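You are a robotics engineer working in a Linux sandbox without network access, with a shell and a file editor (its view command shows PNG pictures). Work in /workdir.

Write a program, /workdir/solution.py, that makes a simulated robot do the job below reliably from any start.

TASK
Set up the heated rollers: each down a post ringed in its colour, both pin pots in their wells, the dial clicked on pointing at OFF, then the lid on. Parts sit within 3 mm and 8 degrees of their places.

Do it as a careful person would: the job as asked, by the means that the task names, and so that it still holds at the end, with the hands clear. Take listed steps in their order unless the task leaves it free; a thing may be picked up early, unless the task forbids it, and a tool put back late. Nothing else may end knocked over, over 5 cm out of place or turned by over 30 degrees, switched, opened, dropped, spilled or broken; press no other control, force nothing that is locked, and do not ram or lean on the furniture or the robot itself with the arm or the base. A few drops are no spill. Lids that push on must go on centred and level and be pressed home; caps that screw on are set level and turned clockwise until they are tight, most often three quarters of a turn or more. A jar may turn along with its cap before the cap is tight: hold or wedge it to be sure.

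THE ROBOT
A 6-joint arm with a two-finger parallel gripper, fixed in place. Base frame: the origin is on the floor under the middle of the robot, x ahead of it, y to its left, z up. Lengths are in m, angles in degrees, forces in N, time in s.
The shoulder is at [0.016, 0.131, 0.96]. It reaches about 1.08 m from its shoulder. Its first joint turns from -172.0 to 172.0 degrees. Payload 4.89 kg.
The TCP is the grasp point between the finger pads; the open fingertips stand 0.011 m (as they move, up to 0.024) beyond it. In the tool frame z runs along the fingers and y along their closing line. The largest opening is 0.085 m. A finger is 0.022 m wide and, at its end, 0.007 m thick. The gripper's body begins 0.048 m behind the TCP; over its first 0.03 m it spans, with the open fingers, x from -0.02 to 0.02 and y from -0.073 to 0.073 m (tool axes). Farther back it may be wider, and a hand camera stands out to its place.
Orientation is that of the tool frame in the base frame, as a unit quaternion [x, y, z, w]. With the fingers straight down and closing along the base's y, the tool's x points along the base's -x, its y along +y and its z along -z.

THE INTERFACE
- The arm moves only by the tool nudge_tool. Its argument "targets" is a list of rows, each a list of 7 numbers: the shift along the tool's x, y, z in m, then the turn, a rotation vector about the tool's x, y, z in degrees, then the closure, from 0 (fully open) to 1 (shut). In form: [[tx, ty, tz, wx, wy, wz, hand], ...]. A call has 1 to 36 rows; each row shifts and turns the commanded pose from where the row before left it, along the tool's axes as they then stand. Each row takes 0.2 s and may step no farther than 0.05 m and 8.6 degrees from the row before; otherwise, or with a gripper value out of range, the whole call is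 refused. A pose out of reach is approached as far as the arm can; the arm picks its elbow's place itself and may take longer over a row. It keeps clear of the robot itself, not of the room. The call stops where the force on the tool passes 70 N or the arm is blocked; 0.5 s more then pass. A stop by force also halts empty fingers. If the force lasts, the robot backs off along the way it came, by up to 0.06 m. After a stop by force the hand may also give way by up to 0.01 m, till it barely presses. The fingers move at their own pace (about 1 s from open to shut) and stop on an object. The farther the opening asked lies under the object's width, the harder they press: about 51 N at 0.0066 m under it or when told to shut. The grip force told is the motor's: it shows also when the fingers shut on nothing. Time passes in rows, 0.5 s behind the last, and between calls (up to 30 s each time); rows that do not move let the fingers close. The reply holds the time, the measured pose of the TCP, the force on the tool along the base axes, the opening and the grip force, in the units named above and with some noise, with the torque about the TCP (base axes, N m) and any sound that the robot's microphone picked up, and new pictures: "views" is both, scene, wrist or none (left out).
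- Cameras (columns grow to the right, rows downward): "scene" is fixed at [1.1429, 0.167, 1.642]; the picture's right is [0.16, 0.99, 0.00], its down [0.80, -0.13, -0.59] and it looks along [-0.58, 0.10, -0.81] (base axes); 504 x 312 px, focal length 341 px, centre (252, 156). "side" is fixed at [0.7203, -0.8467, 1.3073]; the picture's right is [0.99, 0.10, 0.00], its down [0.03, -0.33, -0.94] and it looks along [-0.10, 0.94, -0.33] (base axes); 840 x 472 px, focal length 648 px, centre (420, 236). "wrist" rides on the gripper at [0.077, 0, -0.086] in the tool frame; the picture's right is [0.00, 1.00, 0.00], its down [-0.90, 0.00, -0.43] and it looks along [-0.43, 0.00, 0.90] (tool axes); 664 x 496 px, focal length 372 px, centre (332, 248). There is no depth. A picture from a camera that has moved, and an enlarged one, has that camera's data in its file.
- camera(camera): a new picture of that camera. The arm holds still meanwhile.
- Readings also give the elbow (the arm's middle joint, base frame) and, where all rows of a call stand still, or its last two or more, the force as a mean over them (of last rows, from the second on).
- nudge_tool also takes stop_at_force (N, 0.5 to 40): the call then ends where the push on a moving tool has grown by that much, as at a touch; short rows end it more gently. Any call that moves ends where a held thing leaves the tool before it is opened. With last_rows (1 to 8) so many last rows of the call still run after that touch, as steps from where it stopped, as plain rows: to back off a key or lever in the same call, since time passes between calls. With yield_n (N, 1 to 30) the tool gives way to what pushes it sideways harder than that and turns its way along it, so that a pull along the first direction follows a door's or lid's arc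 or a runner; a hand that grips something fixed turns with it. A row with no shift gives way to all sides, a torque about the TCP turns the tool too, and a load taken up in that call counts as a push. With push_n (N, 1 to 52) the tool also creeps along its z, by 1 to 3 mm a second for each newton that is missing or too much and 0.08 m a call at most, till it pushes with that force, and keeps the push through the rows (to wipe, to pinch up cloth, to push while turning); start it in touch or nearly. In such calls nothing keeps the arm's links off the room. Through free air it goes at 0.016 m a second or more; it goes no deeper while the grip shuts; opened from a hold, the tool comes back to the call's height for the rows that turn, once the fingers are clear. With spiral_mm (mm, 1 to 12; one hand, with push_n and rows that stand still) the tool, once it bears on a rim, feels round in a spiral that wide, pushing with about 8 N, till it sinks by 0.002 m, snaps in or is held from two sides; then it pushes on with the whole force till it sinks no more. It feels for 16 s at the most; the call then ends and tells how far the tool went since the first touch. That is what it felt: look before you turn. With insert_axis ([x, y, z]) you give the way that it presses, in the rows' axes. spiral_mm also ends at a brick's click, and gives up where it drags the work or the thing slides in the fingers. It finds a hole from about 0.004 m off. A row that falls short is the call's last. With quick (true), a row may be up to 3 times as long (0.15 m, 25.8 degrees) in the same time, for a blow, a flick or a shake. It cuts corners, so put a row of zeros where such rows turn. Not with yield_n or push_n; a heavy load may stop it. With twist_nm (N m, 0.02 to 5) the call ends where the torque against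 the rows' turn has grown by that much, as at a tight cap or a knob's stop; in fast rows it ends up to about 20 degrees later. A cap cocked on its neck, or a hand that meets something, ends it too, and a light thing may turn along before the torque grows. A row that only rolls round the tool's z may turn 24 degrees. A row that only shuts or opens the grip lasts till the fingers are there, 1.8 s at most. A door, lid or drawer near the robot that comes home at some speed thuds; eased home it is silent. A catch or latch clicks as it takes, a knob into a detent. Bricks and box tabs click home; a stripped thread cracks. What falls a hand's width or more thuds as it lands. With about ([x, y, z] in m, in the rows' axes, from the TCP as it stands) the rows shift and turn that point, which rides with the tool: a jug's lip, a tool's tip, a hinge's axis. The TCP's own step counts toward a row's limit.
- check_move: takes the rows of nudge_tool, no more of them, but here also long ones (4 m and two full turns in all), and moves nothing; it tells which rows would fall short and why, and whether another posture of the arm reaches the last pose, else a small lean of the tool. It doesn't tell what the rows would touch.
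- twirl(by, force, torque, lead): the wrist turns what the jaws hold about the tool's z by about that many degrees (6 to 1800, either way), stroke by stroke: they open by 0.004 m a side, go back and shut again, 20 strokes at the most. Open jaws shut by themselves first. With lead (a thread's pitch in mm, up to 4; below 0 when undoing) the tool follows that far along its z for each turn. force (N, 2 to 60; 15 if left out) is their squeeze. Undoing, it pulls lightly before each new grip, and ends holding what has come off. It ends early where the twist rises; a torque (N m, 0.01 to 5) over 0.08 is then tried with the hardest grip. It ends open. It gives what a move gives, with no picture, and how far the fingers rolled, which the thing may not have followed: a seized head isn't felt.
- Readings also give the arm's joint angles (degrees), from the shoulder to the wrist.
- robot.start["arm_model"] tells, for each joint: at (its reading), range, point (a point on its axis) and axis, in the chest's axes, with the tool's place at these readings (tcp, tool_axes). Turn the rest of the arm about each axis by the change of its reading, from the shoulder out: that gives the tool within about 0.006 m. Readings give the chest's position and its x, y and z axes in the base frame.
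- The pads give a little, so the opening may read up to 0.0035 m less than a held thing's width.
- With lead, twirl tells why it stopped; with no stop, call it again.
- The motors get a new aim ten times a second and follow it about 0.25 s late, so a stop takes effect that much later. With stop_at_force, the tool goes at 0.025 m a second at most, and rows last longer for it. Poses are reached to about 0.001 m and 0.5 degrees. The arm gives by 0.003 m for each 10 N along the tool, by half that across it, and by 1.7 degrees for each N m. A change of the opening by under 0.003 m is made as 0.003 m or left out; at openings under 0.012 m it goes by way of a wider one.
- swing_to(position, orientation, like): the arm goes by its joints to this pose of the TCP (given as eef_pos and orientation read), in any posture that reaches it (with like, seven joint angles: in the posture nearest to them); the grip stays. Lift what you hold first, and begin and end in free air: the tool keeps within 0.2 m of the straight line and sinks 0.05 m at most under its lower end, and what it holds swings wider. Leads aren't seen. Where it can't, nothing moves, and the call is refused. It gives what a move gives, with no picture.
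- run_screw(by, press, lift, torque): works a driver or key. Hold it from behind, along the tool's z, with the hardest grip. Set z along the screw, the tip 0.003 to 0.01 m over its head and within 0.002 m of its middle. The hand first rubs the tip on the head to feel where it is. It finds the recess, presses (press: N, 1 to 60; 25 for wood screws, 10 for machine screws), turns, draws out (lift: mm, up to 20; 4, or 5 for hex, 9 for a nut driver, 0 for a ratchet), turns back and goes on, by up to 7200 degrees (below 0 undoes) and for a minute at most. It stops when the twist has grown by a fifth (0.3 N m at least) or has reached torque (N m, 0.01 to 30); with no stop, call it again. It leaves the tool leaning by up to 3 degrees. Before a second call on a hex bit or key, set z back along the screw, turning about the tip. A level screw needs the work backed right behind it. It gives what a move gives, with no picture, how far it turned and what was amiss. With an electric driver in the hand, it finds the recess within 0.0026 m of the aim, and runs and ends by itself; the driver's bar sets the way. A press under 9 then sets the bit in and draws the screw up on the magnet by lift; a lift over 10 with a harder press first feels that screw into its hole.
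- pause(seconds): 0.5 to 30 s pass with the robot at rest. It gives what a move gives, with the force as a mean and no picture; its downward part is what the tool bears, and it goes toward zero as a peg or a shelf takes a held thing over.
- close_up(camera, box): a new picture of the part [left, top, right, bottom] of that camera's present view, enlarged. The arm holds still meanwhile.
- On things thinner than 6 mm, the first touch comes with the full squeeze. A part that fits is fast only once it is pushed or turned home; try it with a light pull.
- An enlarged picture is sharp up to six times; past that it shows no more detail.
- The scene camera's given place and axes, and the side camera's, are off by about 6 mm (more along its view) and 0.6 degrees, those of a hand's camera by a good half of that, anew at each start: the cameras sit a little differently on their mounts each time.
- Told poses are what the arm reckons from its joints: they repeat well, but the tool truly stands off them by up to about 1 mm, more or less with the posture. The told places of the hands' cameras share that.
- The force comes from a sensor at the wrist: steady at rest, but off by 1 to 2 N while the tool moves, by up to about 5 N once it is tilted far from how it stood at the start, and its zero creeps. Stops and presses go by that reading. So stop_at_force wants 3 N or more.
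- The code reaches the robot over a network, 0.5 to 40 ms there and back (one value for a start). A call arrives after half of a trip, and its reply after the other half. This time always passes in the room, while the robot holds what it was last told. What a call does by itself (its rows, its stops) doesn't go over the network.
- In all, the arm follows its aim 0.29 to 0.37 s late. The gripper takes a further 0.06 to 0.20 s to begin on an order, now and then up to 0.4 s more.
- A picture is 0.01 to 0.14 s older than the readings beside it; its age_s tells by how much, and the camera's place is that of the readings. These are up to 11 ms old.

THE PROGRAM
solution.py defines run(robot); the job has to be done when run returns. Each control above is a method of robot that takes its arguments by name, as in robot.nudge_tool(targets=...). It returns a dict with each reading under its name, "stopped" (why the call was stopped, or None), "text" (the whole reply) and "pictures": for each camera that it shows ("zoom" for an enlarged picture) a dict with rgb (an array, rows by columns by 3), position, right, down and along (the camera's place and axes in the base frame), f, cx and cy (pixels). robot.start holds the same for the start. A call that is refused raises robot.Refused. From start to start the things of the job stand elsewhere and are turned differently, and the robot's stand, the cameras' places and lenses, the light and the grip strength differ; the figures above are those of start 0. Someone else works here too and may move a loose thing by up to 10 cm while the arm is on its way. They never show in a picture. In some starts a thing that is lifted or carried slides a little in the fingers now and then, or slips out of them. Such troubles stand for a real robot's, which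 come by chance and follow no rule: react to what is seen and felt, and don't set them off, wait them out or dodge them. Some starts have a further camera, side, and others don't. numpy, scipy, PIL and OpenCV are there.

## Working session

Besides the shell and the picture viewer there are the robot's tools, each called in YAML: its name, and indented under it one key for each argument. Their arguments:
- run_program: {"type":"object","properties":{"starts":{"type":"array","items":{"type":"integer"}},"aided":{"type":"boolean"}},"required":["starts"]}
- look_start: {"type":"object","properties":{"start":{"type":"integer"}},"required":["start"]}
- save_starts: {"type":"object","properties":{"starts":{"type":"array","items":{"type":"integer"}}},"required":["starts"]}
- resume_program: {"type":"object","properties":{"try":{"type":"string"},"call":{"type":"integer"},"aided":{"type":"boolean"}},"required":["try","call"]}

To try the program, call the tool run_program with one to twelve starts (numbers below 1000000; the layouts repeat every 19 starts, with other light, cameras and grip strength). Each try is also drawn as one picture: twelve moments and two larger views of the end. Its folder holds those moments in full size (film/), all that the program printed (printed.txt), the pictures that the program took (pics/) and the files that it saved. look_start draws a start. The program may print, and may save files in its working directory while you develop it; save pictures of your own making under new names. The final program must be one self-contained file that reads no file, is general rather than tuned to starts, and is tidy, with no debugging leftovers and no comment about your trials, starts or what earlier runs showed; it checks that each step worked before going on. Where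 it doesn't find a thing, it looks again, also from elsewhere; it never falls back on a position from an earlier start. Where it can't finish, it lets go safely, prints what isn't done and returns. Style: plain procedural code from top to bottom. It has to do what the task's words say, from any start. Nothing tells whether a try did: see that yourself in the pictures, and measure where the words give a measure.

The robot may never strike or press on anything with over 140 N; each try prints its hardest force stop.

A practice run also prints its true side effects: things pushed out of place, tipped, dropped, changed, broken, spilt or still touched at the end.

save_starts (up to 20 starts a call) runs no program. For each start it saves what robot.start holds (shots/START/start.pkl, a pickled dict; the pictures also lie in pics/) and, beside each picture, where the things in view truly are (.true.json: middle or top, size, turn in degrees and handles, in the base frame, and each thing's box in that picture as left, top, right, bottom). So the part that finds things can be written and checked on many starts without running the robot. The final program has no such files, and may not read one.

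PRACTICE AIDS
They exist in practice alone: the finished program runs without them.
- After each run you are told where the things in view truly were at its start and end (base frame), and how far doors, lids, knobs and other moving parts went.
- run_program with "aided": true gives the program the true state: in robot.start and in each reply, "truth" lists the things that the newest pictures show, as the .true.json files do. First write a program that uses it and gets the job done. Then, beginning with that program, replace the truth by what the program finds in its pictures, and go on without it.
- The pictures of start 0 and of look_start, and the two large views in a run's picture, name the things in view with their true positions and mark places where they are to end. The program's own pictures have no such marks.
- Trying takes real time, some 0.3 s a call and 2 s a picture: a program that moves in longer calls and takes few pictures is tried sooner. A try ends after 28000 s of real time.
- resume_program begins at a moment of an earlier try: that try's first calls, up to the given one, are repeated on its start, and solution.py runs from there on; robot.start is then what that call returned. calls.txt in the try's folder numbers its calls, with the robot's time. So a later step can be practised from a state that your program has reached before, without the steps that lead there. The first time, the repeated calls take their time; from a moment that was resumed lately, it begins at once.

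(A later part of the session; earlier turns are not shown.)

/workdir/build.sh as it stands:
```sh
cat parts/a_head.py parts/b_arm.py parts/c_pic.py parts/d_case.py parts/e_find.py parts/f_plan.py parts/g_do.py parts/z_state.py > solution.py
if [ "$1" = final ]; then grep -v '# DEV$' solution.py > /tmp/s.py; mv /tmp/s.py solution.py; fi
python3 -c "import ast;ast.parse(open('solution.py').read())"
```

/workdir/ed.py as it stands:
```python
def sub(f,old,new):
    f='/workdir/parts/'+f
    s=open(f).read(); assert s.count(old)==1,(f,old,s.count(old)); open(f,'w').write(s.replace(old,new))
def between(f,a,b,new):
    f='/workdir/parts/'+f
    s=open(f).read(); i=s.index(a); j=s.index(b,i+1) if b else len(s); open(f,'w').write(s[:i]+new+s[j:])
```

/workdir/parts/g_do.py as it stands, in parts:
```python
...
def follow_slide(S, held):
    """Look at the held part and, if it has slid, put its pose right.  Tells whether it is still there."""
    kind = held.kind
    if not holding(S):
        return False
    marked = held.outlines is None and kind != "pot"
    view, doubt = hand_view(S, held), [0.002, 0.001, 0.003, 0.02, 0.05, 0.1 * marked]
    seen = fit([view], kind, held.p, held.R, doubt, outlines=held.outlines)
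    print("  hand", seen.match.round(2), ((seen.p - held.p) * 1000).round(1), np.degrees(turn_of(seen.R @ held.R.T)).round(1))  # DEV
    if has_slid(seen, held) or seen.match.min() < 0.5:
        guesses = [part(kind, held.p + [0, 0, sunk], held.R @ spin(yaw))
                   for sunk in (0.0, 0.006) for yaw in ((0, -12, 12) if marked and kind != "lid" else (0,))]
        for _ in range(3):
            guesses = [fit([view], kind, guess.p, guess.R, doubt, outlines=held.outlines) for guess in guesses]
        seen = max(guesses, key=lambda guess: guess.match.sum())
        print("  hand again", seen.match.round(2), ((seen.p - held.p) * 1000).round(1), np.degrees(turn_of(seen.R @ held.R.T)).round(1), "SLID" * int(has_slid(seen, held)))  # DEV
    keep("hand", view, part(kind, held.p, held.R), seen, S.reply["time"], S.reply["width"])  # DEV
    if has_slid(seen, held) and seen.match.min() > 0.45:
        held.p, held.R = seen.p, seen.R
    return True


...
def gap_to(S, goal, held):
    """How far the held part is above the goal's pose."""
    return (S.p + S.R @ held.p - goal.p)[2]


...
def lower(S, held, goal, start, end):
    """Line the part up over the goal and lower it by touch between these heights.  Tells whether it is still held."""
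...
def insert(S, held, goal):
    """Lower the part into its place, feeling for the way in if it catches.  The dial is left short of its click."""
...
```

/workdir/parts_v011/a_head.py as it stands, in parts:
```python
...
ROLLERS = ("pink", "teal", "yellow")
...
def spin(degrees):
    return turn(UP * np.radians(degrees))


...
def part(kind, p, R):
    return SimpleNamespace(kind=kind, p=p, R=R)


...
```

```bash
cd /workdir && grep -B14 -A6 "PUT BACK" runs/011*/log.txt | cut -c1-190 | sed 's/runs.011_//' | head -50
```

```text
start1/log.txt-  hand [0.66 0.92] [-0.4  0.8 -2.6] [-0.  -0.  -0.5] 0.024
start1/log.txt-  case [0.2 0.9 0.9 0.9 0.4 0.8 0.9 0.5 0.  0.9 0.2] [-0.1  0.2  0. ] -0.01
start1/log.txt-  hand [0.81 0.44] [-0.6 -1.1 -2.1] [-0.8  0.1 13.6] 4.8 SLID
start1/log.txt-  down 43.5 True [0.4, 0.7, 0.6] None
start1/log.txt-  push 10 {'spiral_mm': 3} [0.4961 0.5249 0.913 ] [0.3, -0.4, 0.8] None stopped in row 12: it sank and bears again, or is held from two sides; the commanded pose is n
start1/log.txt-  after spiral [-1.3  3.4 43. ] [0.2, -0.1, 0.4]
start1/log.txt-  hand [0.89 0.27] [-0.6 -1.1 -1.9] [ 0.4 -1.4 14.1] 4.6 SLID
start1/log.txt-  down 43.1 True [0.1, 0.7, 0.6] None
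start1/log.txt-  push 10 {'spiral_mm': 3} [0.497  0.5189 0.9127] [0.3, 0.7, -0.5] None stopped in row 12: it sank and bears again, or is held from two sides; the commanded pose is n
start1/log.txt-  after spiral [-0.4 -2.8 42.8] [0.3, 0.4, -0.5]
start1/log.txt-  hand [0.89 0.23] [-1.4 -1.3 -2.1] [-0.4  0.8 17.5] 4.5 SLID
start1/log.txt-  down 43.0 True [0.7, 0.1, 0.1] None
start1/log.txt-  push 10 {'spiral_mm': 3} [0.4973 0.5176 0.9124] [0.2, 0.0, -0.1] None stopped in row 12: it sank and bears again, or is held from two sides; the commanded pose is n
start1/log.txt-  after spiral [-0.1 -4.2 42.6] [0.1, -0.2, -0.2]
start1/log.txt:  PUT BACK
start1/log.txt-  INDUCED DROP 26 27 [-0.268 -0.083  0.121]
start1/log.txt-  STOPPED None [0.305 0.669 0.931] thud
start1/log.txt-calib 8 [0.79 0.93 0.92 0.92 0.88 0.91 0.93 0.93 0.91 0.89 0.89] [ 0.11 -0.5   0.67] [-0.05 -0.04 -0.02] [0.5517 0.5379 0.8092] -44.48
start1/log.txt-  TAKE STOCK
start1/log.txt-  review 0 []
start1/log.txt-  review 0 []
```

```bash
cd /workdir && cat > /tmp/e.py <<'EOF'
import sys; sys.path.insert(0,'/workdir')
from ed import *
sub('g_do.py','''    for _ in range(3):
        if lower(S, held, goal, start, end) and gap_to(S, goal, held) > enough:''','''    for twist in (0, 0, 9, -9) if kind in ROLLERS else (0, 0, 0):
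        if lower(S, held, part(kind, goal.p, goal.R @ spin(twist)), start, end) and gap_to(S, goal, held) > enough:''')
EOF
python3 /tmp/e.py && bash build.sh && cat > summ.sh <<'EOF'
# usage: summ.sh 012
for d in $(ls -d runs/$1_start* | sort -t t -k4 -n); do
 echo "$(basename $d): $(tail -1 $d/log.txt | cut -c1-60) | $(grep -o -E 'INDUCED|left the tool|STOPPED|SLID|PUT BACK|no plan|not there|grasp failed|after spiral|TAKE STOCK|  rescue [A-Za-z]*|refused' $d/log.txt | sort | uniq -c | tr -s ' ' | tr '\n' ',')"
done
EOF
```

```text
(no output)
```

run_program:
  starts: [31,19,20,21,22,23,24,25,26,27,28,29]

```text
start 31: the program ran to its end; ended at 734 s after 451 calls; force stops 0; side effects: none; picture: runs/012_start31/film.png
truly, at the start (base frame, m): large roller middle [0.766, 0.261, 0.799], turned -46.0 degrees; large roller middle [0.85, 0.243, 0.799], turned 100.0 degrees; large roller middle [0.973, 0.269, 0.799], turned -93.0 degrees; large roller middle [0.5, 0.588, 0.799], turned -35.0 degrees; medium roller middle [0.568, 0.67, 0.799], turned 5.0 degrees; medium roller middle [0.451, 0.638, 0.799], turned 0.0 degrees; medium roller middle [0.896, 0.431, 0.776], turned -49.0 degrees; medium roller middle [0.915, 0.331, 0.799], turned -91.0 degrees; small roller middle [0.401, 0.588, 0.799], turned 10.0 degrees; small roller middle [0.903, 0.156, 0.799], turned 92.0 degrees; pin pot middle [0.451, 0.539, 0.79], turned -45.0 degrees; pin pot middle [0.809, 0.118, 0.79], turned 143.0 degrees; roller lid middle [0.329, 0.758, 0.817], turned -28.0 degrees; heat dial middle [0.765, 0.167, 0.776], turned -96.0 degrees
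truly, at the end (base frame, m): large roller middle [0.642, 0.523, 0.84], turned -45.0 degrees; large roller middle [0.679, 0.486, 0.84], turned 135.0 degrees; large roller middle [0.715, 0.45, 0.84], turned -45.0 degrees; large roller middle [0.605, 0.56, 0.84], turned -44.0 degrees; medium roller middle [0.605, 0.487, 0.84], turned -45.0 degrees; medium roller middle [0.569, 0.524, 0.84], turned -45.0 degrees; medium roller middle [0.679, 0.414, 0.84], turned -45.0 degrees; medium roller middle [0.642, 0.45, 0.84], turned -44.0 degrees; small roller middle [0.569, 0.451, 0.84], turned -45.0 degrees; small roller middle [0.605, 0.413, 0.84], turned 135.0 degrees; pin pot middle [0.532, 0.488, 0.831], turned -90.0 degrees; pin pot middle [0.642, 0.377, 0.831], turned 143.0 degrees; roller lid middle [0.623, 0.469, 0.851], turned -45.0 degrees; heat dial middle [0.699, 0.337, 0.811], turned -48.0 degrees; roller case middle [0.645, 0.447, 0.811], turned -45.0 degrees; craft board middle [0.612, 0.47, 0.764], turned -45.0 degrees
truly, parts that move: face brush head turns from 0 (shut) to 360 (open) degrees: 0 at the start, 0 to 0 on the way, 0 at the end; palette lid turns from 0 (shut) to 115 (open) degrees: -0 at the start, -0 to -0 on the way, -0 at the end; glass cleaner trigger turns from 0 (shut) to 22 (open) degrees: -0 at the start, -0 to -0 on the way, -0 at the end; face brush button slides from 0 (shut) to 2 (open) mm: -0 at the start, -0 to -0 on the way, -0 at the end; mask pump slides from 0 (shut) to 11 (open) mm: -0 at the start, -0 to -0 on the way, -0 at the end; right bench drawer slides from 0 (shut) to 280 (open) mm: 0 at the start, 0 to 0 on the way, 0 at the end
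[] 734

start 19: the program ran to its end; ended at 563 s after 382 calls; force stops 0; side effects: none; picture: runs/012_start19/film.png
truly, at the start (base frame, m): large roller middle [0.762, 0.228, 0.799], turned 72.0 degrees; large roller middle [0.802, 0.145, 0.799], turned -85.0 degrees; large roller middle [0.902, 0.166, 0.799], turned -168.0 degrees; large roller middle [0.476, 0.482, 0.799], turned -67.0 degrees; medium roller middle [0.522, 0.557, 0.799], turned 58.0 degrees; medium roller middle [0.432, 0.565, 0.799], turned -111.0 degrees; medium roller middle [0.849, 0.354, 0.776], turned 133.0 degrees; medium roller middle [0.852, 0.194, 0.799], turned 40.0 degrees; small roller middle [0.348, 0.46, 0.799], turned -90.0 degrees; small roller middle [0.874, 0.062, 0.799], turned 105.0 degrees; pin pot middle [0.415, 0.432, 0.79], turned -45.0 degrees; pin pot middle [0.805, 0.065, 0.79], turned -137.0 degrees; roller lid middle [0.313, 0.628, 0.817], turned 45.0 degrees; heat dial middle [0.72, 0.077, 0.776], turned 6.0 degrees; roller case middle [0.61, 0.341, 0.811], turned -45.0 degrees; craft board middle [0.576, 0.364, 0.764], turned -45.0 degrees
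truly, at the end (base frame, m): large roller middle [0.607, 0.418, 0.84], turned 135.0 degrees; large roller middle [0.644, 0.381, 0.84], turned -45.0 degrees; large roller middle [0.681, 0.344, 0.84], turned 135.0 degrees; large roller middle [0.57, 0.454, 0.84], turned -45.0 degrees; medium roller middle [0.571, 0.38, 0.84], turned -46.0 degrees; medium roller middle [0.533, 0.418, 0.84], turned -46.0 degrees; medium roller middle [0.644, 0.307, 0.84], turned 135.0 degrees; medium roller middle [0.607, 0.344, 0.84], turned 135.0 degrees; small roller middle [0.534, 0.345, 0.84], turned -45.0 degrees; small roller middle [0.57, 0.307, 0.84], turned 135.0 degrees; pin pot middle [0.497, 0.381, 0.831], turned -75.0 degrees; pin pot middle [0.608, 0.271, 0.831], turned -137.0 degrees; roller lid middle [0.59, 0.363, 0.851], turned -45.0 degrees; heat dial middle [0.664, 0.231, 0.811], turned -47.0 degrees; roller case middle [0.61, 0.341, 0.811], turned -45.0 degrees; craft board middle [0.576, 0.364, 0.764], turned -45.0 degrees
truly, parts that move: face brush head turns from 0 (shut) to 360 (open) degrees: 0 at the start, 0 to 0 on the way, 0 at the end; palette lid turns from 0 (shut) to 115 (open) degrees: -0 at the start, -0 to -0 on the way, -0 at the end; face brush button slides from 0 (shut) to 2 (open) mm: -0 at the start, -0 to -0 on the way, -0 at the end; right bench drawer slides from 0 (shut) to 280 (open) mm: 0 at the start, 0 to 0 on the way, 0 at the end
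[] 562

start 20: the program ran to its end; ended at 777 s after 468 calls; force stops 0; side effects: none; picture: runs/012_start20/film.png
truly, at the start (base frame, m): large roller middle [0.693, 0.342, 0.799], turned 57.0 degrees; large roller middle [0.786, 0.349, 0.799], turned -80.0 degrees; large roller middle [0.896, 0.285, 0.799], turned 141.0 degrees; large roller middle [0.43, 0.659, 0.799], turned -35.0 degrees; medium roller middle [0.492, 0.748, 0.799], turned 171.0 degrees; medium roller middle [0.421, 0.783, 0.799], turned -78.0 degrees; medium roller middle [0.805, 0.427, 0.799], turned -60.0 degrees; medium roller middle [0.861, 0.38, 0.799], turned -12.0 degrees; small roller middle [0.305, 0.671, 0.799], turned -53.0 degrees; small roller middle [0.828, 0.298, 0.799], turned 46.0 degrees; pin pot middle [0.351, 0.598, 0.79], turned 53.0 degrees; pin pot middle [0.808, 0.204, 0.79], turned -89.0 degrees; roller lid middle [0.278, 0.804, 0.817], turned 45.0 degrees; heat dial middle [0.696, 0.24, 0.776], turned -118.0 degrees
truly, at the end (base frame, m): large roller middle [0.536, 0.631, 0.84], turned 135.0 degrees; large roller middle [0.609, 0.558, 0.84], turned -46.0 degrees; large roller middle [0.646, 0.521, 0.84], turned 135.0 degrees; large roller middle [0.572, 0.594, 0.84], turned -45.0 degrees; medium roller middle [0.571, 0.521, 0.84], turned 135.0 degrees; medium roller middle [0.535, 0.558, 0.84], turned -47.0 degrees; medium roller middle [0.498, 0.594, 0.84], turned -45.0 degrees; medium roller middle [0.609, 0.483, 0.84], turned -45.0 degrees; small roller middle [0.499, 0.521, 0.84], turned -45.0 degrees; small roller middle [0.536, 0.484, 0.84], turned 135.0 degrees; pin pot middle [0.461, 0.558, 0.831], turned -7.0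 degrees; pin pot middle [0.571, 0.448, 0.831], turned -99.0 degrees; roller lid middle [0.553, 0.539, 0.851], turned -45.0 degrees; heat dial middle [0.628, 0.408, 0.811], turned -44.0 degrees; roller case middle [0.575, 0.518, 0.811], turned -45.0 degrees; craft board middle [0.541, 0.541, 0.764], turned -45.0 degrees
truly, parts that move: face brush head turns from 0 (shut) to 360 (open) degrees: 0 at the start, 0 to 0 on the way, 0 at the end; palette lid turns from 0 (shut) to 115 (open) degrees: -0 at the start, -0 to -0 on the way, -0 at the end; glass cleaner trigger turns from 0 (shut) to 22 (open) degrees: -0 at the start, -0 to -0 on the way, -0 at the end; left bench drawer slides from 0 (shut) to 280 (open) mm: 0 at the start, 0 to 0 on the way, 0 at the end; right bench drawer slides from 0 (shut) to 280 (open) mm: 0 at the start, 0 to 0 on the way, 0 at the end
[] 777

start 21: the program ran to its end; ended at 925 s after 513 calls; force stops 0; side effects: none; picture: runs/012_start21/film.png
truly, at the start (base frame, m): large roller middle [0.565, 0.214, 0.799], turned -80.0 degrees; large roller middle [0.625, 0.18, 0.799], turned -85.0 degrees; large roller middle [0.801, 0.238, 0.778], turned 131.0 degrees; large roller middle [0.3, 0.554, 0.799], turned 106.0 degrees; medium roller middle [0.34, 0.592, 0.799], turned 135.0 degrees; medium roller middle [0.271, 0.609, 0.799], turned 137.0 degrees; medium roller middle [0.625, 0.279, 0.799], turned -60.0 degrees; medium roller middle [0.675, 0.23, 0.799], turned 40.0 degrees; small roller middle [0.181, 0.471, 0.799], turned -10.0 degrees; small roller middle [0.721, 0.147, 0.799], turned -27.0 degrees; pin pot middle [0.221, 0.439, 0.79], turned -117.0 degrees; pin pot middle [0.592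, 0.063, 0.79], turned -62.0 degrees; roller lid middle [0.119, 0.681, 0.817], turned 130.0 degrees; heat dial middle [0.576, 0.131, 0.776], turned -95.0 degrees; roller case middle [0.433, 0.377, 0.811], turned -45.0 degrees; craft board middle [0.399, 0.4, 0.764], turned -45.0 degrees
truly, at the end (base frame, m): large roller middle [0.394, 0.49, 0.84], turned -45.0 degrees; large roller middle [0.43, 0.454, 0.84], turned -45.0 degrees; large roller middle [0.504, 0.38, 0.84], turned -44.0 degrees; large roller middle [0.467, 0.417, 0.84], turned 135.0 degrees; medium roller middle [0.43, 0.379, 0.84], turned 135.0 degrees; medium roller middle [0.394, 0.416, 0.84], turned 135.0 degrees; medium roller middle [0.357, 0.453, 0.84], turned -45.0 degrees; medium roller middle [0.467, 0.343, 0.84], turned 135.0 degrees; small roller middle [0.357, 0.379, 0.84], turned -45.0 degrees; small roller middle [0.394, 0.343, 0.84], turned -45.0 degrees; pin pot middle [0.43, 0.306, 0.831], turned -180.0 degrees; pin pot middle [0.319, 0.417, 0.831], turned -47.0 degrees; roller lid middle [0.119, 0.681, 0.817], turned 130.0 degrees; heat dial middle [0.487, 0.266, 0.811], turned -45.0 degrees; mask pump middle [0.906, 0.418, 0.907], slid to -0.0 (shut 0.0, open 0.011); soap pump middle [0.991, 0.376, 0.907], slid to -0.0 (shut 0.0, open 0.011)
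truly, parts that move: face brush head turns from 0 (shut) to 360 (open) degrees: 0 at the start, 0 to 0 on the way, 0 at the end; mask pump slides from 0 (shut) to 11 (open) mm: -0 at the start, -0 to -0 on the way, -0 at the end; glass cleaner trigger turns from 0 (shut) to 22 (open) degrees: -0 at the start, -0 to -0 on the way, -0 at the end; palette lid turns from 0 (shut) to 115 (open) degrees: -0 at the start, -0 to -0 on the way, -0 at the end; face brush button slides from 0 (shut) to 2 (open) mm: -0 at the start, -0 to -0 on the way, -0 at the end; straightener arm turns from 0 (shut) to 7 (open) degrees: -0 at the start, -0 to -0 on the way, -0 at the end; hair dryer switch slides from 0 (shut) to 11 (open) mm: 0 at the start, 0 to 0 on the way, 0 at the end; jewellery bath lid turns from 0 (shut) to 100 (open) degrees: -0 at the start, -0 to -0 on the way, -0 at the end
['1 x lid'] 925

start 22: the program ran to its end; ended at 722 s after 430 calls; force stops 0; side effects: none; picture: runs/012_start22/film.png
truly, at the start (base frame, m): large roller middle [0.699, 0.275, 0.799], turned 151.0 degrees; large roller middle [0.767, 0.251, 0.799], turned -85.0 degrees; large roller middle [0.907, 0.232, 0.799], turned -91.0 degrees; large roller middle [0.43, 0.588, 0.799], turned -35.0 degrees; medium roller middle [0.492, 0.673, 0.799], turned -53.0 degrees; medium roller middle [0.354, 0.603, 0.799], turned -42.0 degrees; medium roller middle [0.841, 0.38, 0.778], turned 155.0 degrees; medium roller middle [0.824, 0.282, 0.799], turned -127.0 degrees; small roller middle [0.298, 0.595, 0.799], turned 28.0 degrees; small roller middle [0.827, 0.17, 0.799], turned -18.0 degrees; pin pot middle [0.346, 0.528, 0.79], turned -39.0 degrees; pin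 pot middle [0.771, 0.091, 0.79], turned 161.0 degrees; roller lid middle [0.243, 0.78, 0.817], turned 136.0 degrees; heat dial middle [0.719, 0.182, 0.776], turned 179.0 degrees; roller case middle [0.575, 0.447, 0.811], turned -45.0 degrees; craft board middle [0.541, 0.47, 0.764], turned -45.0 degrees
truly, at the end (base frame, m): large roller middle [0.572, 0.524, 0.84], turned 135.0 degrees; large roller middle [0.608, 0.487, 0.84], turned -45.0 degrees; large roller middle [0.645, 0.451, 0.84], turned -45.0 degrees; large roller middle [0.535, 0.56, 0.84], turned -45.0 degrees; medium roller middle [0.535, 0.488, 0.84], turned -45.0 degrees; medium roller middle [0.498, 0.524, 0.84], turned -45.0 degrees; medium roller middle [0.608, 0.414, 0.84], turned 135.0 degrees; medium roller middle [0.572, 0.451, 0.84], turned -45.0 degrees; small roller middle [0.498, 0.45, 0.84], turned -45.0 degrees; small roller middle [0.535, 0.414, 0.84], turned -44.0 degrees; pin pot middle [0.461, 0.487, 0.831], turned -84.0 degrees; pin pot middle [0.572, 0.377, 0.831], turned 161.0 degrees; roller lid middle [0.553, 0.469, 0.851], turned -45.0 degrees; heat dial middle [0.628, 0.337, 0.811], turned -45.0 degrees; roller case middle [0.575, 0.447, 0.811], turned -45.0 degrees; craft board middle [0.541, 0.47, 0.764], turned -45.0 degrees
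truly, parts that move: face brush head turns from 0 (shut) to 360 (open) degrees: 0 at the start, 0 to 0 on the way, 0 at the end; glass cleaner trigger turns from 0 (shut) to 22 (open) degrees: -0 at the start, -0 to -0 on the way, -0 at the end; palette lid turns from 0 (shut) to 115 (open) degrees: -0 at the start, -0 to -0 on the way, -0 at the end; jewellery bath lid turns from 0 (shut) to 100 (open) degrees: -0 at the start, -0 to -0 on the way, -0 at the end; mask pump slides from 0 (shut) to 11 (open) mm: -0 at the start, -0 to -0 on the way, -0 at the end; left bench drawer slides from 0 (shut) to 280 (open) mm: 0 at the start, 0 to 0 on the way, 0 at the end; right bench drawer slides from 0 (shut) to 280 (open) mm: 0 at the start, 0 to 0 on the way, 0 at the end
[] 722

start 23: the program ran to its end; ended at 580 s after 383 calls; force stops 0; side effects: none; picture: runs/012_start23/film.png
truly, at the start (base frame, m): large roller middle [0.647, 0.23, 0.799], turned -20.0 degrees; large roller middle [0.677, 0.167, 0.799], turned 143.0 degrees; large roller middle [0.795, 0.18, 0.799], turned 25.0 degrees; large roller middle [0.358, 0.492, 0.799], turned -45.0 degrees; medium roller middle [0.401, 0.613, 0.799], turned 68.0 degrees; medium roller middle [0.309, 0.567, 0.799], turned 0.0 degrees; medium roller middle [0.696, 0.279, 0.799], turned -60.0 degrees; medium roller middle [0.793, 0.304, 0.779], turned -62.0 degrees; small roller middle [0.235, 0.497, 0.799], turned -50.0 degrees; small roller middle [0.746, 0.131, 0.799], turned -75.0 degrees; pin pot middle [0.309, 0.468, 0.79], turned -45.0 degrees; pin pot middle [0.718, 0.055, 0.79], turned -127.0 degrees; roller lid middle [0.207, 0.663, 0.817], turned 45.0 degrees; heat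 dial middle [0.616, 0.138, 0.776], turned 0.0 degrees; roller case middle [0.504, 0.377, 0.811], turned -45.0 degrees; craft board middle [0.47, 0.4, 0.764], turned -45.0 degrees
truly, at the end (base frame, m): large roller middle [0.502, 0.453, 0.84], turned -46.0 degrees; large roller middle [0.538, 0.416, 0.84], turned 132.0 degrees; large roller middle [0.575, 0.379, 0.84], turned 136.0 degrees; large roller middle [0.465, 0.49, 0.84], turned -45.0 degrees; medium roller middle [0.502, 0.379, 0.84], turned 135.0 degrees; medium roller middle [0.428, 0.453, 0.84], turned -46.0 degrees; medium roller middle [0.465, 0.416, 0.84], turned -47.0 degrees; medium roller middle [0.538, 0.342, 0.84], turned -45.0 degrees; small roller middle [0.428, 0.38, 0.84], turned -42.0 degrees; small roller middle [0.464, 0.342, 0.84], turned -45.0 degrees; pin pot middle [0.391, 0.415, 0.831], turned -90.0 degrees; pin pot middle [0.501, 0.306, 0.831], turned -127.0 degrees; roller lid middle [0.482, 0.398, 0.851], turned -45.0 degrees; heat dial middle [0.558, 0.266, 0.811], turned -44.0 degrees; roller case middle [0.504, 0.376, 0.811], turned -45.0 degrees; craft board middle [0.471, 0.399, 0.764], turned -45.0 degrees
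truly, parts that move: face brush head turns from 0 (shut) to 360 (open) degrees: 0 at the start, 0 to 0 on the way, 0 at the end; mask pump slides from 0 (shut) to 11 (open) mm: -0 at the start, -0 to -0 on the way, -0 at the end; palette lid turns from 0 (shut) to 115 (open) degrees: -0 at the start, -0 to -0 on the way, -0 at the end; left bench drawer slides from 0 (shut) to 280 (open) mm: 0 at the start, 0 to 0 on the way, 0 at the end; right bench drawer slides from 0 (shut) to 280 (open) mm: 0 at the start, 0 to 0 on the way, 0 at the end; face brush button slides from 0 (shut) to 2 (open) mm: -0 at the start, -0 to -0 on the way, -0 at the end
[] 580

start 24: the program ran to its end; ended at 579 s after 386 calls; force stops 0; side effects: none; picture: runs/012_start24/film.png
truly, at the start (base frame, m): large roller middle [0.611, 0.194, 0.799], turned -20.0 degrees; large roller middle [0.683, 0.163, 0.799], turned -109.0 degrees; large roller middle [0.761, 0.185, 0.799], turned -3.0 degrees; large roller middle [0.324, 0.482, 0.799], turned -35.0 degrees; medium roller middle [0.386, 0.549, 0.799], turned 36.0 degrees; medium roller middle [0.289, 0.583, 0.799], turned 124.0 degrees; medium roller middle [0.726, 0.321, 0.776], turned 134.0 degrees; medium roller middle [0.709, 0.216, 0.799], turned 155.0 degrees; small roller middle [0.206, 0.456, 0.799], turned 174.0 degrees; small roller middle [0.689, 0.076, 0.799], turned 139.0 degrees; pin pot middle [0.274, 0.432, 0.79], turned -45.0 degrees; pin pot middle [0.661, 0.046, 0.79], turned -45.0 degrees; roller lid middle [0.172, 0.628, 0.817], turned 45.0 degrees; heat dial middle [0.566, 0.092, 0.776], turned 174.0 degrees; roller case middle [0.468, 0.341, 0.811], turned -45.0 degrees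; craft board middle [0.435, 0.364, 0.764], turned -45.0 degrees
truly, at the end (base frame, m): large roller middle [0.465, 0.417, 0.84], turned -46.0 degrees; large roller middle [0.502, 0.382, 0.84], turned -45.0 degrees; large roller middle [0.538, 0.344, 0.84], turned -45.0 degrees; large roller middle [0.428, 0.455, 0.84], turned -45.0 degrees; medium roller middle [0.428, 0.381, 0.84], turned -45.0 degrees; medium roller middle [0.393, 0.417, 0.84], turned 135.0 degrees; medium roller middle [0.503, 0.307, 0.84], turned -46.0 degrees; medium roller middle [0.466, 0.345, 0.84], turned 135.0 degrees; small roller middle [0.392, 0.344, 0.84], turned 135.0 degrees; small roller middle [0.429, 0.308, 0.84], turned 135.0 degrees; pin pot middle [0.355, 0.381, 0.831], turned -90.0 degrees; pin pot middle [0.465, 0.271, 0.831], turned -30.0 degrees; roller lid middle [0.446, 0.362, 0.851], turned -45.0 degrees; heat dial middle [0.522, 0.231, 0.811], turned -43.0 degrees; roller case middle [0.469, 0.341, 0.811], turned -45.0 degrees; craft board middle [0.435, 0.364, 0.764], turned -45.0 degrees
truly, parts that move: face brush head turns from 0 (shut) to 360 (open) degrees: 0 at the start, 0 to 0 on the way, 0 at the end; mask pump slides from 0 (shut) to 11 (open) mm: -0 at the start, -0 to -0 on the way, -0 at the end; palette lid turns from 0 (shut) to 115 (open) degrees: -0 at the start, -0 to -0 on the way, -0 at the end; right bench drawer slides from 0 (shut) to 280 (open) mm: 0 at the start, 0 to 0 on the way, 0 at the end; face brush button slides from 0 (shut) to 2 (open) mm: -0 at the start, -0 to -0 on the way, -0 at the end
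[] 579

start 25: the program ran to its end; ended at 1179 s after 680 calls; force stops 0; side effects: none; picture: runs/012_start25/film.png
truly, at the start (base frame, m): large roller middle [0.674, 0.204, 0.799], turned 34.0 degrees; large roller middle [0.743, 0.149, 0.799], turned -52.0 degrees; large roller middle [0.899, 0.223, 0.783], turned -43.0 degrees; large roller middle [0.394, 0.482, 0.799], turned -35.0 degrees; medium roller middle [0.406, 0.561, 0.799], turned 59.0 degrees; medium roller middle [0.345, 0.531, 0.799], turned 0.0 degrees; medium roller middle [0.747, 0.258, 0.799], turned -22.0 degrees; medium roller middle [0.781, 0.194, 0.799], turned 40.0 degrees; small roller middle [0.295, 0.482, 0.799], turned 10.0 degrees; small roller middle [0.82, 0.081, 0.799], turned 43.0 degrees; pin pot middle [0.301, 0.415, 0.79], turned -144.0 degrees; pin pot middle [0.771, 0.035, 0.79], turned -38.0 degrees; roller lid middle [0.243, 0.628, 0.817], turned 45.0 degrees; heat dial middle [0.645, 0.13, 0.776], turned -140.0 degrees; craft board middle [0.506, 0.364, 0.764], turned -45.0 degrees; roller case middle [0.539, 0.341, 0.811], turned -45.0 degrees
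truly, at the end (base frame, m): large roller middle [0.535, 0.418, 0.84], turned 135.0 degrees; large roller middle [0.571, 0.381, 0.84], turned -46.0 degrees; large roller middle [0.607, 0.344, 0.84], turned 134.0 degrees; large roller middle [0.498, 0.455, 0.84], turned -45.0 degrees; medium roller middle [0.498, 0.382, 0.84], turned -45.0 degrees; medium roller middle [0.462, 0.418, 0.84], turned -45.0 degrees; medium roller middle [0.57, 0.307, 0.84], turned -46.0 degrees; medium roller middle [0.535, 0.344, 0.84], turned 135.0 degrees; small roller middle [0.461, 0.345, 0.84], turned -45.0 degrees; small roller middle [0.497, 0.307, 0.84], turned -46.0 degrees; pin pot middle [0.533, 0.271, 0.831], turned 170.0 degrees; pin pot middle [0.424, 0.381, 0.831], turned 6.0 degrees; roller lid middle [0.515, 0.363, 0.851], turned -45.0 degrees; heat dial middle [0.59, 0.231, 0.811], turned -45.0 degrees; roller case middle [0.537, 0.341, 0.811], turned -45.0 degrees; craft board middle [0.504, 0.366, 0.764], turned -45.0 degrees
truly, parts that move: face brush head turns from 0 (shut) to 360 (open) degrees: 0 at the start, 0 to 0 on the way, 0 at the end; mask pump slides from 0 (shut) to 11 (open) mm: -0 at the start, -0 to -0 on the way, -0 at the end; glass cleaner trigger turns from 0 (shut) to 22 (open) degrees: -0 at the start, -0 to -0 on the way, -0 at the end; palette lid turns from 0 (shut) to 115 (open) degrees: -0 at the start, -0 to -0 on the way, -0 at the end; right bench drawer slides from 0 (shut) to 280 (open) mm: 0 at the start, 0 to 0 on the way, 0 at the end
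[] 1179

start 26: the program ran to its end; ended at 530 s after 380 calls; force stops 0; side effects: none; picture: runs/012_start26/film.png
truly, at the start (base frame, m): large roller middle [0.689, 0.218, 0.799], turned 116.0 degrees; large roller middle [0.794, 0.192, 0.799], turned -155.0 degrees; large roller middle [0.941, 0.274, 0.782], turned -48.0 degrees; large roller middle [0.429, 0.517, 0.799], turned -35.0 degrees; medium roller middle [0.45, 0.61, 0.799], turned -131.0 degrees; medium roller middle [0.38, 0.567, 0.799], turned 0.0 degrees; medium roller middle [0.784, 0.312, 0.799], turned -50.0 degrees; medium roller middle [0.84, 0.265, 0.799], turned 61.0 degrees; small roller middle [0.33, 0.517, 0.799], turned 10.0 degrees; small roller middle [0.857, 0.156, 0.799], turned -4.0 degrees; pin pot middle [0.372, 0.437, 0.79], turned 155.0 degrees; pin pot middle [0.76, 0.046, 0.79], turned -162.0 degrees; roller lid middle [0.278, 0.663, 0.817], turned 45.0 degrees; heat dial middle [0.717, 0.131, 0.776], turned -95.0 degrees; roller case middle [0.574, 0.377, 0.811], turned -45.0 degrees; craft board middle [0.541, 0.4, 0.764], turned -45.0 degrees
truly, at the end (base frame, m): large roller middle [0.572, 0.454, 0.84], turned 134.0 degrees; large roller middle [0.608, 0.416, 0.84], turned -45.0 degrees; large roller middle [0.645, 0.379, 0.84], turned 134.0 degrees; large roller middle [0.535, 0.489, 0.84], turned -45.0 degrees; medium roller middle [0.535, 0.415, 0.84], turned 135.0 degrees; medium roller middle [0.499, 0.453, 0.84], turned -45.0 degrees; medium roller middle [0.572, 0.379, 0.84], turned -46.0 degrees; medium roller middle [0.608, 0.343, 0.84], turned 135.0 degrees; small roller middle [0.499, 0.379, 0.84], turned -45.0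 degrees; small roller middle [0.535, 0.343, 0.84], turned -45.0 degrees; pin pot middle [0.461, 0.416, 0.831], turned 124.0 degrees; pin pot middle [0.571, 0.305, 0.831], turned -162.0 degrees; roller lid middle [0.553, 0.398, 0.851], turned -45.0 degrees; heat dial middle [0.628, 0.266, 0.811], turned -45.0 degrees; roller case middle [0.575, 0.377, 0.811], turned -45.0 degrees; craft board middle [0.541, 0.4, 0.764], turned -45.0 degrees
truly, parts that move: face brush head turns from 0 (shut) to 360 (open) degrees: 0 at the start, 0 to 0 on the way, 0 at the end; palette lid turns from 0 (shut) to 115 (open) degrees: -0 at the start, -0 to -0 on the way, -0 at the end; right bench drawer slides from 0 (shut) to 280 (open) mm: 0 at the start, 0 to 0 on the way, 0 at the end; face brush button slides from 0 (shut) to 2 (open) mm: -0 at the start, -0 to -0 on the way, -0 at the end
[] 530

start 27: the program ran to its end; ended at 551 s after 377 calls; force stops 0; side effects: none; picture: runs/012_start27/film.png
truly, at the start (base frame, m): large roller middle [0.647, 0.229, 0.799], turned -20.0 degrees; large roller middle [0.694, 0.163, 0.799], turned 139.0 degrees; large roller middle [0.784, 0.192, 0.799], turned -78.0 degrees; large roller middle [0.359, 0.517, 0.799], turned -35.0 degrees; medium roller middle [0.408, 0.567, 0.799], turned -110.0 degrees; medium roller middle [0.34, 0.583, 0.799], turned 175.0 degrees; medium roller middle [0.696, 0.279, 0.799], turned -60.0 degrees; medium roller middle [0.792, 0.307, 0.78], turned 83.0 degrees; small roller middle [0.264, 0.561, 0.799], turned 170.0 degrees; small roller middle [0.763, 0.103, 0.799], turned 80.0 degrees; pin pot middle [0.276, 0.459, 0.79], turned -92.0 degrees; pin pot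 middle [0.702, 0.025, 0.79], turned -20.0 degrees; roller lid middle [0.204, 0.67, 0.817], turned -139.0 degrees; heat dial middle [0.617, 0.15, 0.776], turned -121.0 degrees; roller case middle [0.504, 0.377, 0.811], turned -45.0 degrees; craft board middle [0.47, 0.4, 0.764], turned -45.0 degrees
truly, at the end (base frame, m): large roller middle [0.502, 0.453, 0.84], turned -46.0 degrees; large roller middle [0.539, 0.416, 0.84], turned 135.0 degrees; large roller middle [0.575, 0.379, 0.84], turned -45.0 degrees; large roller middle [0.465, 0.49, 0.84], turned -46.0 degrees; medium roller middle [0.465, 0.416, 0.84], turned -45.0 degrees; medium roller middle [0.428, 0.453, 0.84], turned 135.0 degrees; medium roller middle [0.502, 0.379, 0.84], turned -45.0 degrees; medium roller middle [0.538, 0.342, 0.84], turned 135.0 degrees; small roller middle [0.428, 0.379, 0.84], turned 135.0 degrees; small roller middle [0.465, 0.342, 0.84], turned 134.0 degrees; pin pot middle [0.392, 0.416, 0.831], turned -138.0 degrees; pin pot middle [0.501, 0.305, 0.831], turned -6.0 degrees; roller lid middle [0.483, 0.398, 0.851], turned 135.0 degrees; heat dial middle [0.558, 0.266, 0.811], turned -44.0 degrees; roller case middle [0.504, 0.377, 0.811], turned -45.0 degrees; craft board middle [0.47, 0.4, 0.764], turned -45.0 degrees
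truly, parts that move: face brush head turns from 0 (shut) to 360 (open) degrees: 0 at the start, 0 to 0 on the way, 0 at the end; palette lid turns from 0 (shut) to 115 (open) degrees: -0 at the start, -0 to -0 on the way, -0 at the end; right bench drawer slides from 0 (shut) to 280 (open) mm: 0 at the start, 0 to 0 on the way, 0 at the end; face brush button slides from 0 (shut) to 2 (open) mm: -0 at the start, -0 to -0 on the way, -0 at the end
[] 551

start 28: the program ran to its end; ended at 512 s after 366 calls; force stops 0; side effects: none; picture: runs/012_start28/film.png
truly, at the start (base frame, m): large roller middle [0.593, 0.199, 0.799], turned 126.0 degrees; large roller middle [0.661, 0.145, 0.799], turned -85.0 degrees; large roller middle [0.805, 0.144, 0.799], turned -87.0 degrees; large roller middle [0.343, 0.486, 0.799], turned 19.0 degrees; medium roller middle [0.397, 0.564, 0.799], turned 51.0 degrees; medium roller middle [0.3, 0.559, 0.799], turned 156.0 degrees; medium roller middle [0.682, 0.282, 0.799], turned 68.0 degrees; medium roller middle [0.697, 0.211, 0.799], turned 130.0 degrees; small roller middle [0.225, 0.506, 0.799], turned 105.0 degrees; small roller middle [0.692, 0.086, 0.799], turned 20.0 degrees; pin pot middle [0.279, 0.467, 0.79], turned -67.0 degrees; pin pot middle [0.643, 0.035, 0.79], turned -109.0 degrees; roller lid middle [0.172, 0.628, 0.817], turned 45.0 degrees; heat dial middle [0.552, 0.094, 0.776], turned -77.0 degrees; roller case middle [0.468, 0.341, 0.811], turned -45.0 degrees; craft board middle [0.435, 0.364, 0.764], turned -45.0 degrees
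truly, at the end (base frame, m): large roller middle [0.466, 0.418, 0.84], turned 135.0 degrees; large roller middle [0.503, 0.382, 0.84], turned -45.0 degrees; large roller middle [0.539, 0.345, 0.84], turned -45.0 degrees; large roller middle [0.428, 0.455, 0.84], turned -45.0 degrees; medium roller middle [0.429, 0.381, 0.84], turned -45.0 degrees; medium roller middle [0.393, 0.418, 0.84], turned 136.0 degrees; medium roller middle [0.503, 0.307, 0.84], turned 135.0 degrees; medium roller middle [0.466, 0.344, 0.84], turned 135.0 degrees; small roller middle [0.392, 0.345, 0.84], turned 135.0 degrees; small roller middle [0.43, 0.308, 0.84], turned 135.0 degrees; pin pot middle [0.355, 0.381, 0.831], turned -112.0 degrees; pin pot middle [0.467, 0.271, 0.831], turned -114.0 degrees; roller lid middle [0.447, 0.363, 0.851], turned -45.0 degrees; heat dial middle [0.522, 0.231, 0.811], turned -45.0 degrees; roller case middle [0.469, 0.341, 0.811], turned -45.0 degrees; craft board middle [0.435, 0.364, 0.764], turned -45.0 degrees
truly, parts that move: face brush head turns from 0 (shut) to 360 (open) degrees: 0 at the start, 0 to 0 on the way, 0 at the end; palette lid turns from 0 (shut) to 115 (open) degrees: -0 at the start, -0 to -0 on the way, -0 at the end; right bench drawer slides from 0 (shut) to 280 (open) mm: 0 at the start, 0 to 0 on the way, 0 at the end; face brush button slides from 0 (shut) to 2 (open) mm: -0 at the start, -0 to -0 on the way, -0 at the end
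[] 512

start 29: the program ran to its end; ended at 549 s after 377 calls; force stops 0; side effects: none; picture: runs/012_start29/film.png
truly, at the start (base frame, m): large roller middle [0.611, 0.194, 0.799], turned -20.0 degrees; large roller middle [0.661, 0.145, 0.799], turned -85.0 degrees; large roller middle [0.751, 0.126, 0.799], turned 132.0 degrees; large roller middle [0.322, 0.465, 0.799], turned -52.0 degrees; medium roller middle [0.346, 0.542, 0.799], turned 7.0 degrees; medium roller middle [0.274, 0.531, 0.799], turned 0.0 degrees; medium roller middle [0.684, 0.25, 0.799], turned 21.0 degrees; medium roller middle [0.791, 0.244, 0.779], turned 155.0 degrees; small roller middle [0.237, 0.466, 0.799], turned 23.0 degrees; small roller middle [0.69, 0.099, 0.799], turned 136.0 degrees; pin pot middle [0.274, 0.432, 0.79], turned -45.0 degrees; pin pot middle [0.695, 0.022, 0.79], turned -116.0 degrees; roller lid middle [0.172, 0.628, 0.817], turned 45.0 degrees; heat dial middle [0.578, 0.122, 0.776], turned 179.0 degrees; mask spatula middle [0.797, 0.262, 0.763], turned -45.0 degrees; colour swatch tile middle [0.902, 0.166, 0.764], turned -45.0 degrees
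truly, at the end (base frame, m): large roller middle [0.465, 0.418, 0.84], turned -45.0 degrees; large roller middle [0.503, 0.38, 0.84], turned -45.0 degrees; large roller middle [0.539, 0.344, 0.84], turned 135.0 degrees; large roller middle [0.429, 0.454, 0.84], turned -45.0 degrees; medium roller middle [0.428, 0.381, 0.84], turned -45.0 degrees; medium roller middle [0.392, 0.417, 0.84], turned -45.0 degrees; medium roller middle [0.466, 0.343, 0.84], turned -45.0 degrees; medium roller middle [0.503, 0.308, 0.84], turned -45.0 degrees; small roller middle [0.392, 0.344, 0.84], turned -45.0 degrees; small roller middle [0.429, 0.307, 0.84], turned 135.0 degrees; pin pot middle [0.356, 0.38, 0.831], turned -90.0 degrees; pin pot middle [0.466, 0.271, 0.831], turned -101.0 degrees; roller lid middle [0.447, 0.363, 0.851], turned -45.0 degrees; heat dial middle [0.522, 0.231, 0.811], turned -45.0 degrees; roller case middle [0.469, 0.341, 0.811], turned -45.0 degrees; craft board middle [0.435, 0.364, 0.764], turned -45.0 degrees
truly, parts that move: face brush head turns from 0 (shut) to 360 (open) degrees: 0 at the start, 0 to 0 on the way, 0 at the end; palette lid turns from 0 (shut) to 115 (open) degrees: -0 at the start, -0 to -0 on the way, -0 at the end; right bench drawer slides from 0 (shut) to 280 (open) mm: 0 at the start, 0 to 0 on the way, 0 at the end
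[] 549
```

```bash
cd /workdir; bash summ.sh 012; tail -22 runs/012_start21/log.txt | cut -c1-160
```

```text
012_start19: The heated rollers are set up. |  1 rescue True, 1 SLID,
012_start20: The heated rollers are set up. |  1 PUT BACK, 4 SLID, 1 TAKE STOCK, 4 after spiral, 2 not there,
012_start21: Not in place: 1 x lid |  1 rescue True, 1 not there,
012_start22: The heated rollers are set up. |  1 rescue True,
012_start23: The heated rollers are set up. |  1 rescue True, 4 SLID, 1 after spiral,
012_start24: The heated rollers are set up. |  1 rescue True, 1 SLID,
012_start25: The heated rollers are set up. |  3 rescue True, 1 PUT BACK, 7 SLID, 3 STOPPED, 5 TAKE STOCK, 4 after spiral, 3 left the tool, 1 not there,
012_start26: The heated rollers are set up. |  1 rescue True, 1 SLID,
012_start27: The heated rollers are set up. |  1 rescue True, 1 SLID,
012_start28: The heated rollers are set up. |  1 not there,
012_start29: The heated rollers are set up. |  1 rescue True,
012_start31: The heated rollers are set up. |  3 rescue True, 1 SLID,
  review doubts teal (-0.078, 0.0) False
  sits teal None [0.67 0.89] [ 0.2  0.6 -0.6] [0.  0.  0.2]
  review doubts pot (-0.078, -0.052) False
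  sits pot None [0.75] [-0.6  0.4  1.7] [0. 0. 0.]
  review 13 []
  search 0.3 0.02 []
  search -0.28 0.02 []
  search 0.36 0.14 []
  search -0.42 0.06 []
  search 0.5 0.0 []
  search -0.2 0.0 []
  search 0.0 0.16 []
  search -0.25 0.2 []
  search 0.2 0.0 []
  search 0.2 0.25 []
  search -0.55 0.0 []
  search 0.0 -0.1 []
  search 0.0 0.15 []
  search -0.3 0.35 []
  search 0.05 0.38 []
  search 0.45 0.35 []
Not in place: 1 x lid
```

```bash
cd /workdir && for s in 25 20 22 31; do echo == $s; grep -E "^[a-z]+ \[|STOPPED|no plan|not there|rescue|failed|SLID|spiral \[|PUT" runs/012_start$s/log.txt | cut -c1-135 | awk '/^[a-z]/{printf "%s@%s; ",$1,$NF; next}{print "\n"$0}' ; echo; done
```

```text
== 25
yellow@71; pink@103; teal@130; pink@158; 
  STOPPED stopped in row 17: the held thing left the tool; the commanded pose is now the measured one [0.558 0.382 0.945] None
pink@226; teal@260; 
  hand again [0.78 0.92] [ 0.3 -0.4  4.7] [-0.1  0.3  1.9] SLID
pink@292; 
  STOPPED stopped in row 10: the held thing left the tool; the commanded pose is now the measured one [0.653 0.274 0.945] thud
pink@359; teal@392; 
  hand again [0.3  0.73] [-3.1  0.9 -0.7] [ 1.1  3.  -3.2] SLID

  after spiral [ 0.1  1.4 19.7] [0.2, -0.1, 0.0]

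  hand again [0.52 0.14] [-0.4  0.8  8.5] [  0.4   3.  -14. ] SLID

  after spiral [ 0.6 -2.1 19.5] [-0.9, 8.4, 0.0]

  hand again [0.33 0.34] [-1.6  0.4  4.9] [ 0.3  0.2 -4.7] SLID

  after spiral [-0.4  1.3 19.2] [-2.0, -4.4, -1.2]

  hand again [0.39 0.61] [-3.5 -0.3  2.6] [0.5 1.3 7.3] SLID

  after spiral [-1.3  0.1  7. ] [0.2, 11.0, 1.1]

  PUT BACK

  hand again [0.78 0.91] [0.5 0.  8.3] [ 0.  -2.2 -6.1] SLID
teal@598; yellow@634; 
  STOPPED stopped in row 10: the held thing left the tool; the commanded pose is now the measured one [0.7   0.164 0.946] thud
yellow@699; 
  rescue True 0.024 0.014 [ 0.5  -0.01 -0.87] [-0.87  0.02 -0.5 ] [0.224 0.001 0.022]
yellow@748; pink@781; 
  rescue True 0.036 0.014 [-0.02  0.5  -0.87] [ 0.04 -0.87 -0.5 ] [0.224 0.001 0.022]
pink@844; 
  rescue True 0.036 0.014 [-0.36  0.36 -0.86] [ 0.6  -0.61 -0.51] [0.224 0.001 0.022]

  hand again [1.] [-0.4 -1.3  2.6] [-0.6  1.1 -0. ] SLID
pink@890; teal@923; pot@953; pot@983; 
  not there
pot@1023; dial@1053; dial@1083; lid@1141; 
== 20
yellow@70; pink@106; pink@138; pink@168; yellow@203; 
  after spiral [-1.  -0.9 18. ] [0.3, 0.2, -0.3]

  hand again [0.45 0.45] [-1.8  1.6  2.4] [ 1.2 -0.3  4.2] SLID

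  after spiral [ 1.2 -0.  39.7] [-0.2, 0.5, -1.0]

  hand again [0.48 0.58] [-0.8  0.7  0.3] [ 0.3  1.8 -8.7] SLID

  after spiral [-0.7  3.5 11.4] [0.7, 0.1, -0.5]

  hand again [0.59 0.44] [ 0.6 -0.7  6.1] [-0.3  2.3 -2.7] SLID

  after spiral [ 0.3  2.9 10.3] [1.8, 3.0, 1.9]

  PUT BACK

  hand again [0.58 0.38] [-1.9 -1.4  8.1] [-0.7 -0.6 -2.6] SLID
teal@393; teal@429; teal@459; pink@489; teal@523; yellow@555; pot@589; pot@616; pot@625; 
  not there
pot@633; 
  not there
pot@641; dial@671; lid@737; 
== 22
yellow@133; teal@166; pink@196; pink@223; pink@253; yellow@286; teal@317; teal@349; pink@381; teal@416; 
  rescue True 0.03 0.014 [-0.05  0.53 -0.85] [ 0.08 -0.84 -0.53] [-0.172 -0.003  0.022]
teal@462; pot@494; pot@522; dial@552; lid@672; 
== 31
yellow@136; pink@169; 
  hand again [0.89 0.64] [-0.9 -0.6  4.2] [-0.4 -1.1 -1.1] SLID
teal@196; pink@225; pink@256; teal@290; yellow@319; teal@354; 
  rescue True 0.03 0.014 [ 0.48  0.12 -0.87] [-0.84 -0.21 -0.5 ] [0.32  0.002 0.021]
teal@387; pink@423; 
  rescue True 0.036 0.014 [ 0.49  0.1  -0.87] [-0.85 -0.17 -0.5 ] [0.32  0.002 0.021]
pink@456; teal@491; 
  rescue True 0.03 0.014 [-0.    0.48 -0.88] [ 0.01 -0.88 -0.48] [-0.242 -0.003  0.021]
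teal@528; pot@560; pot@587; dial@616; lid@695; 
```

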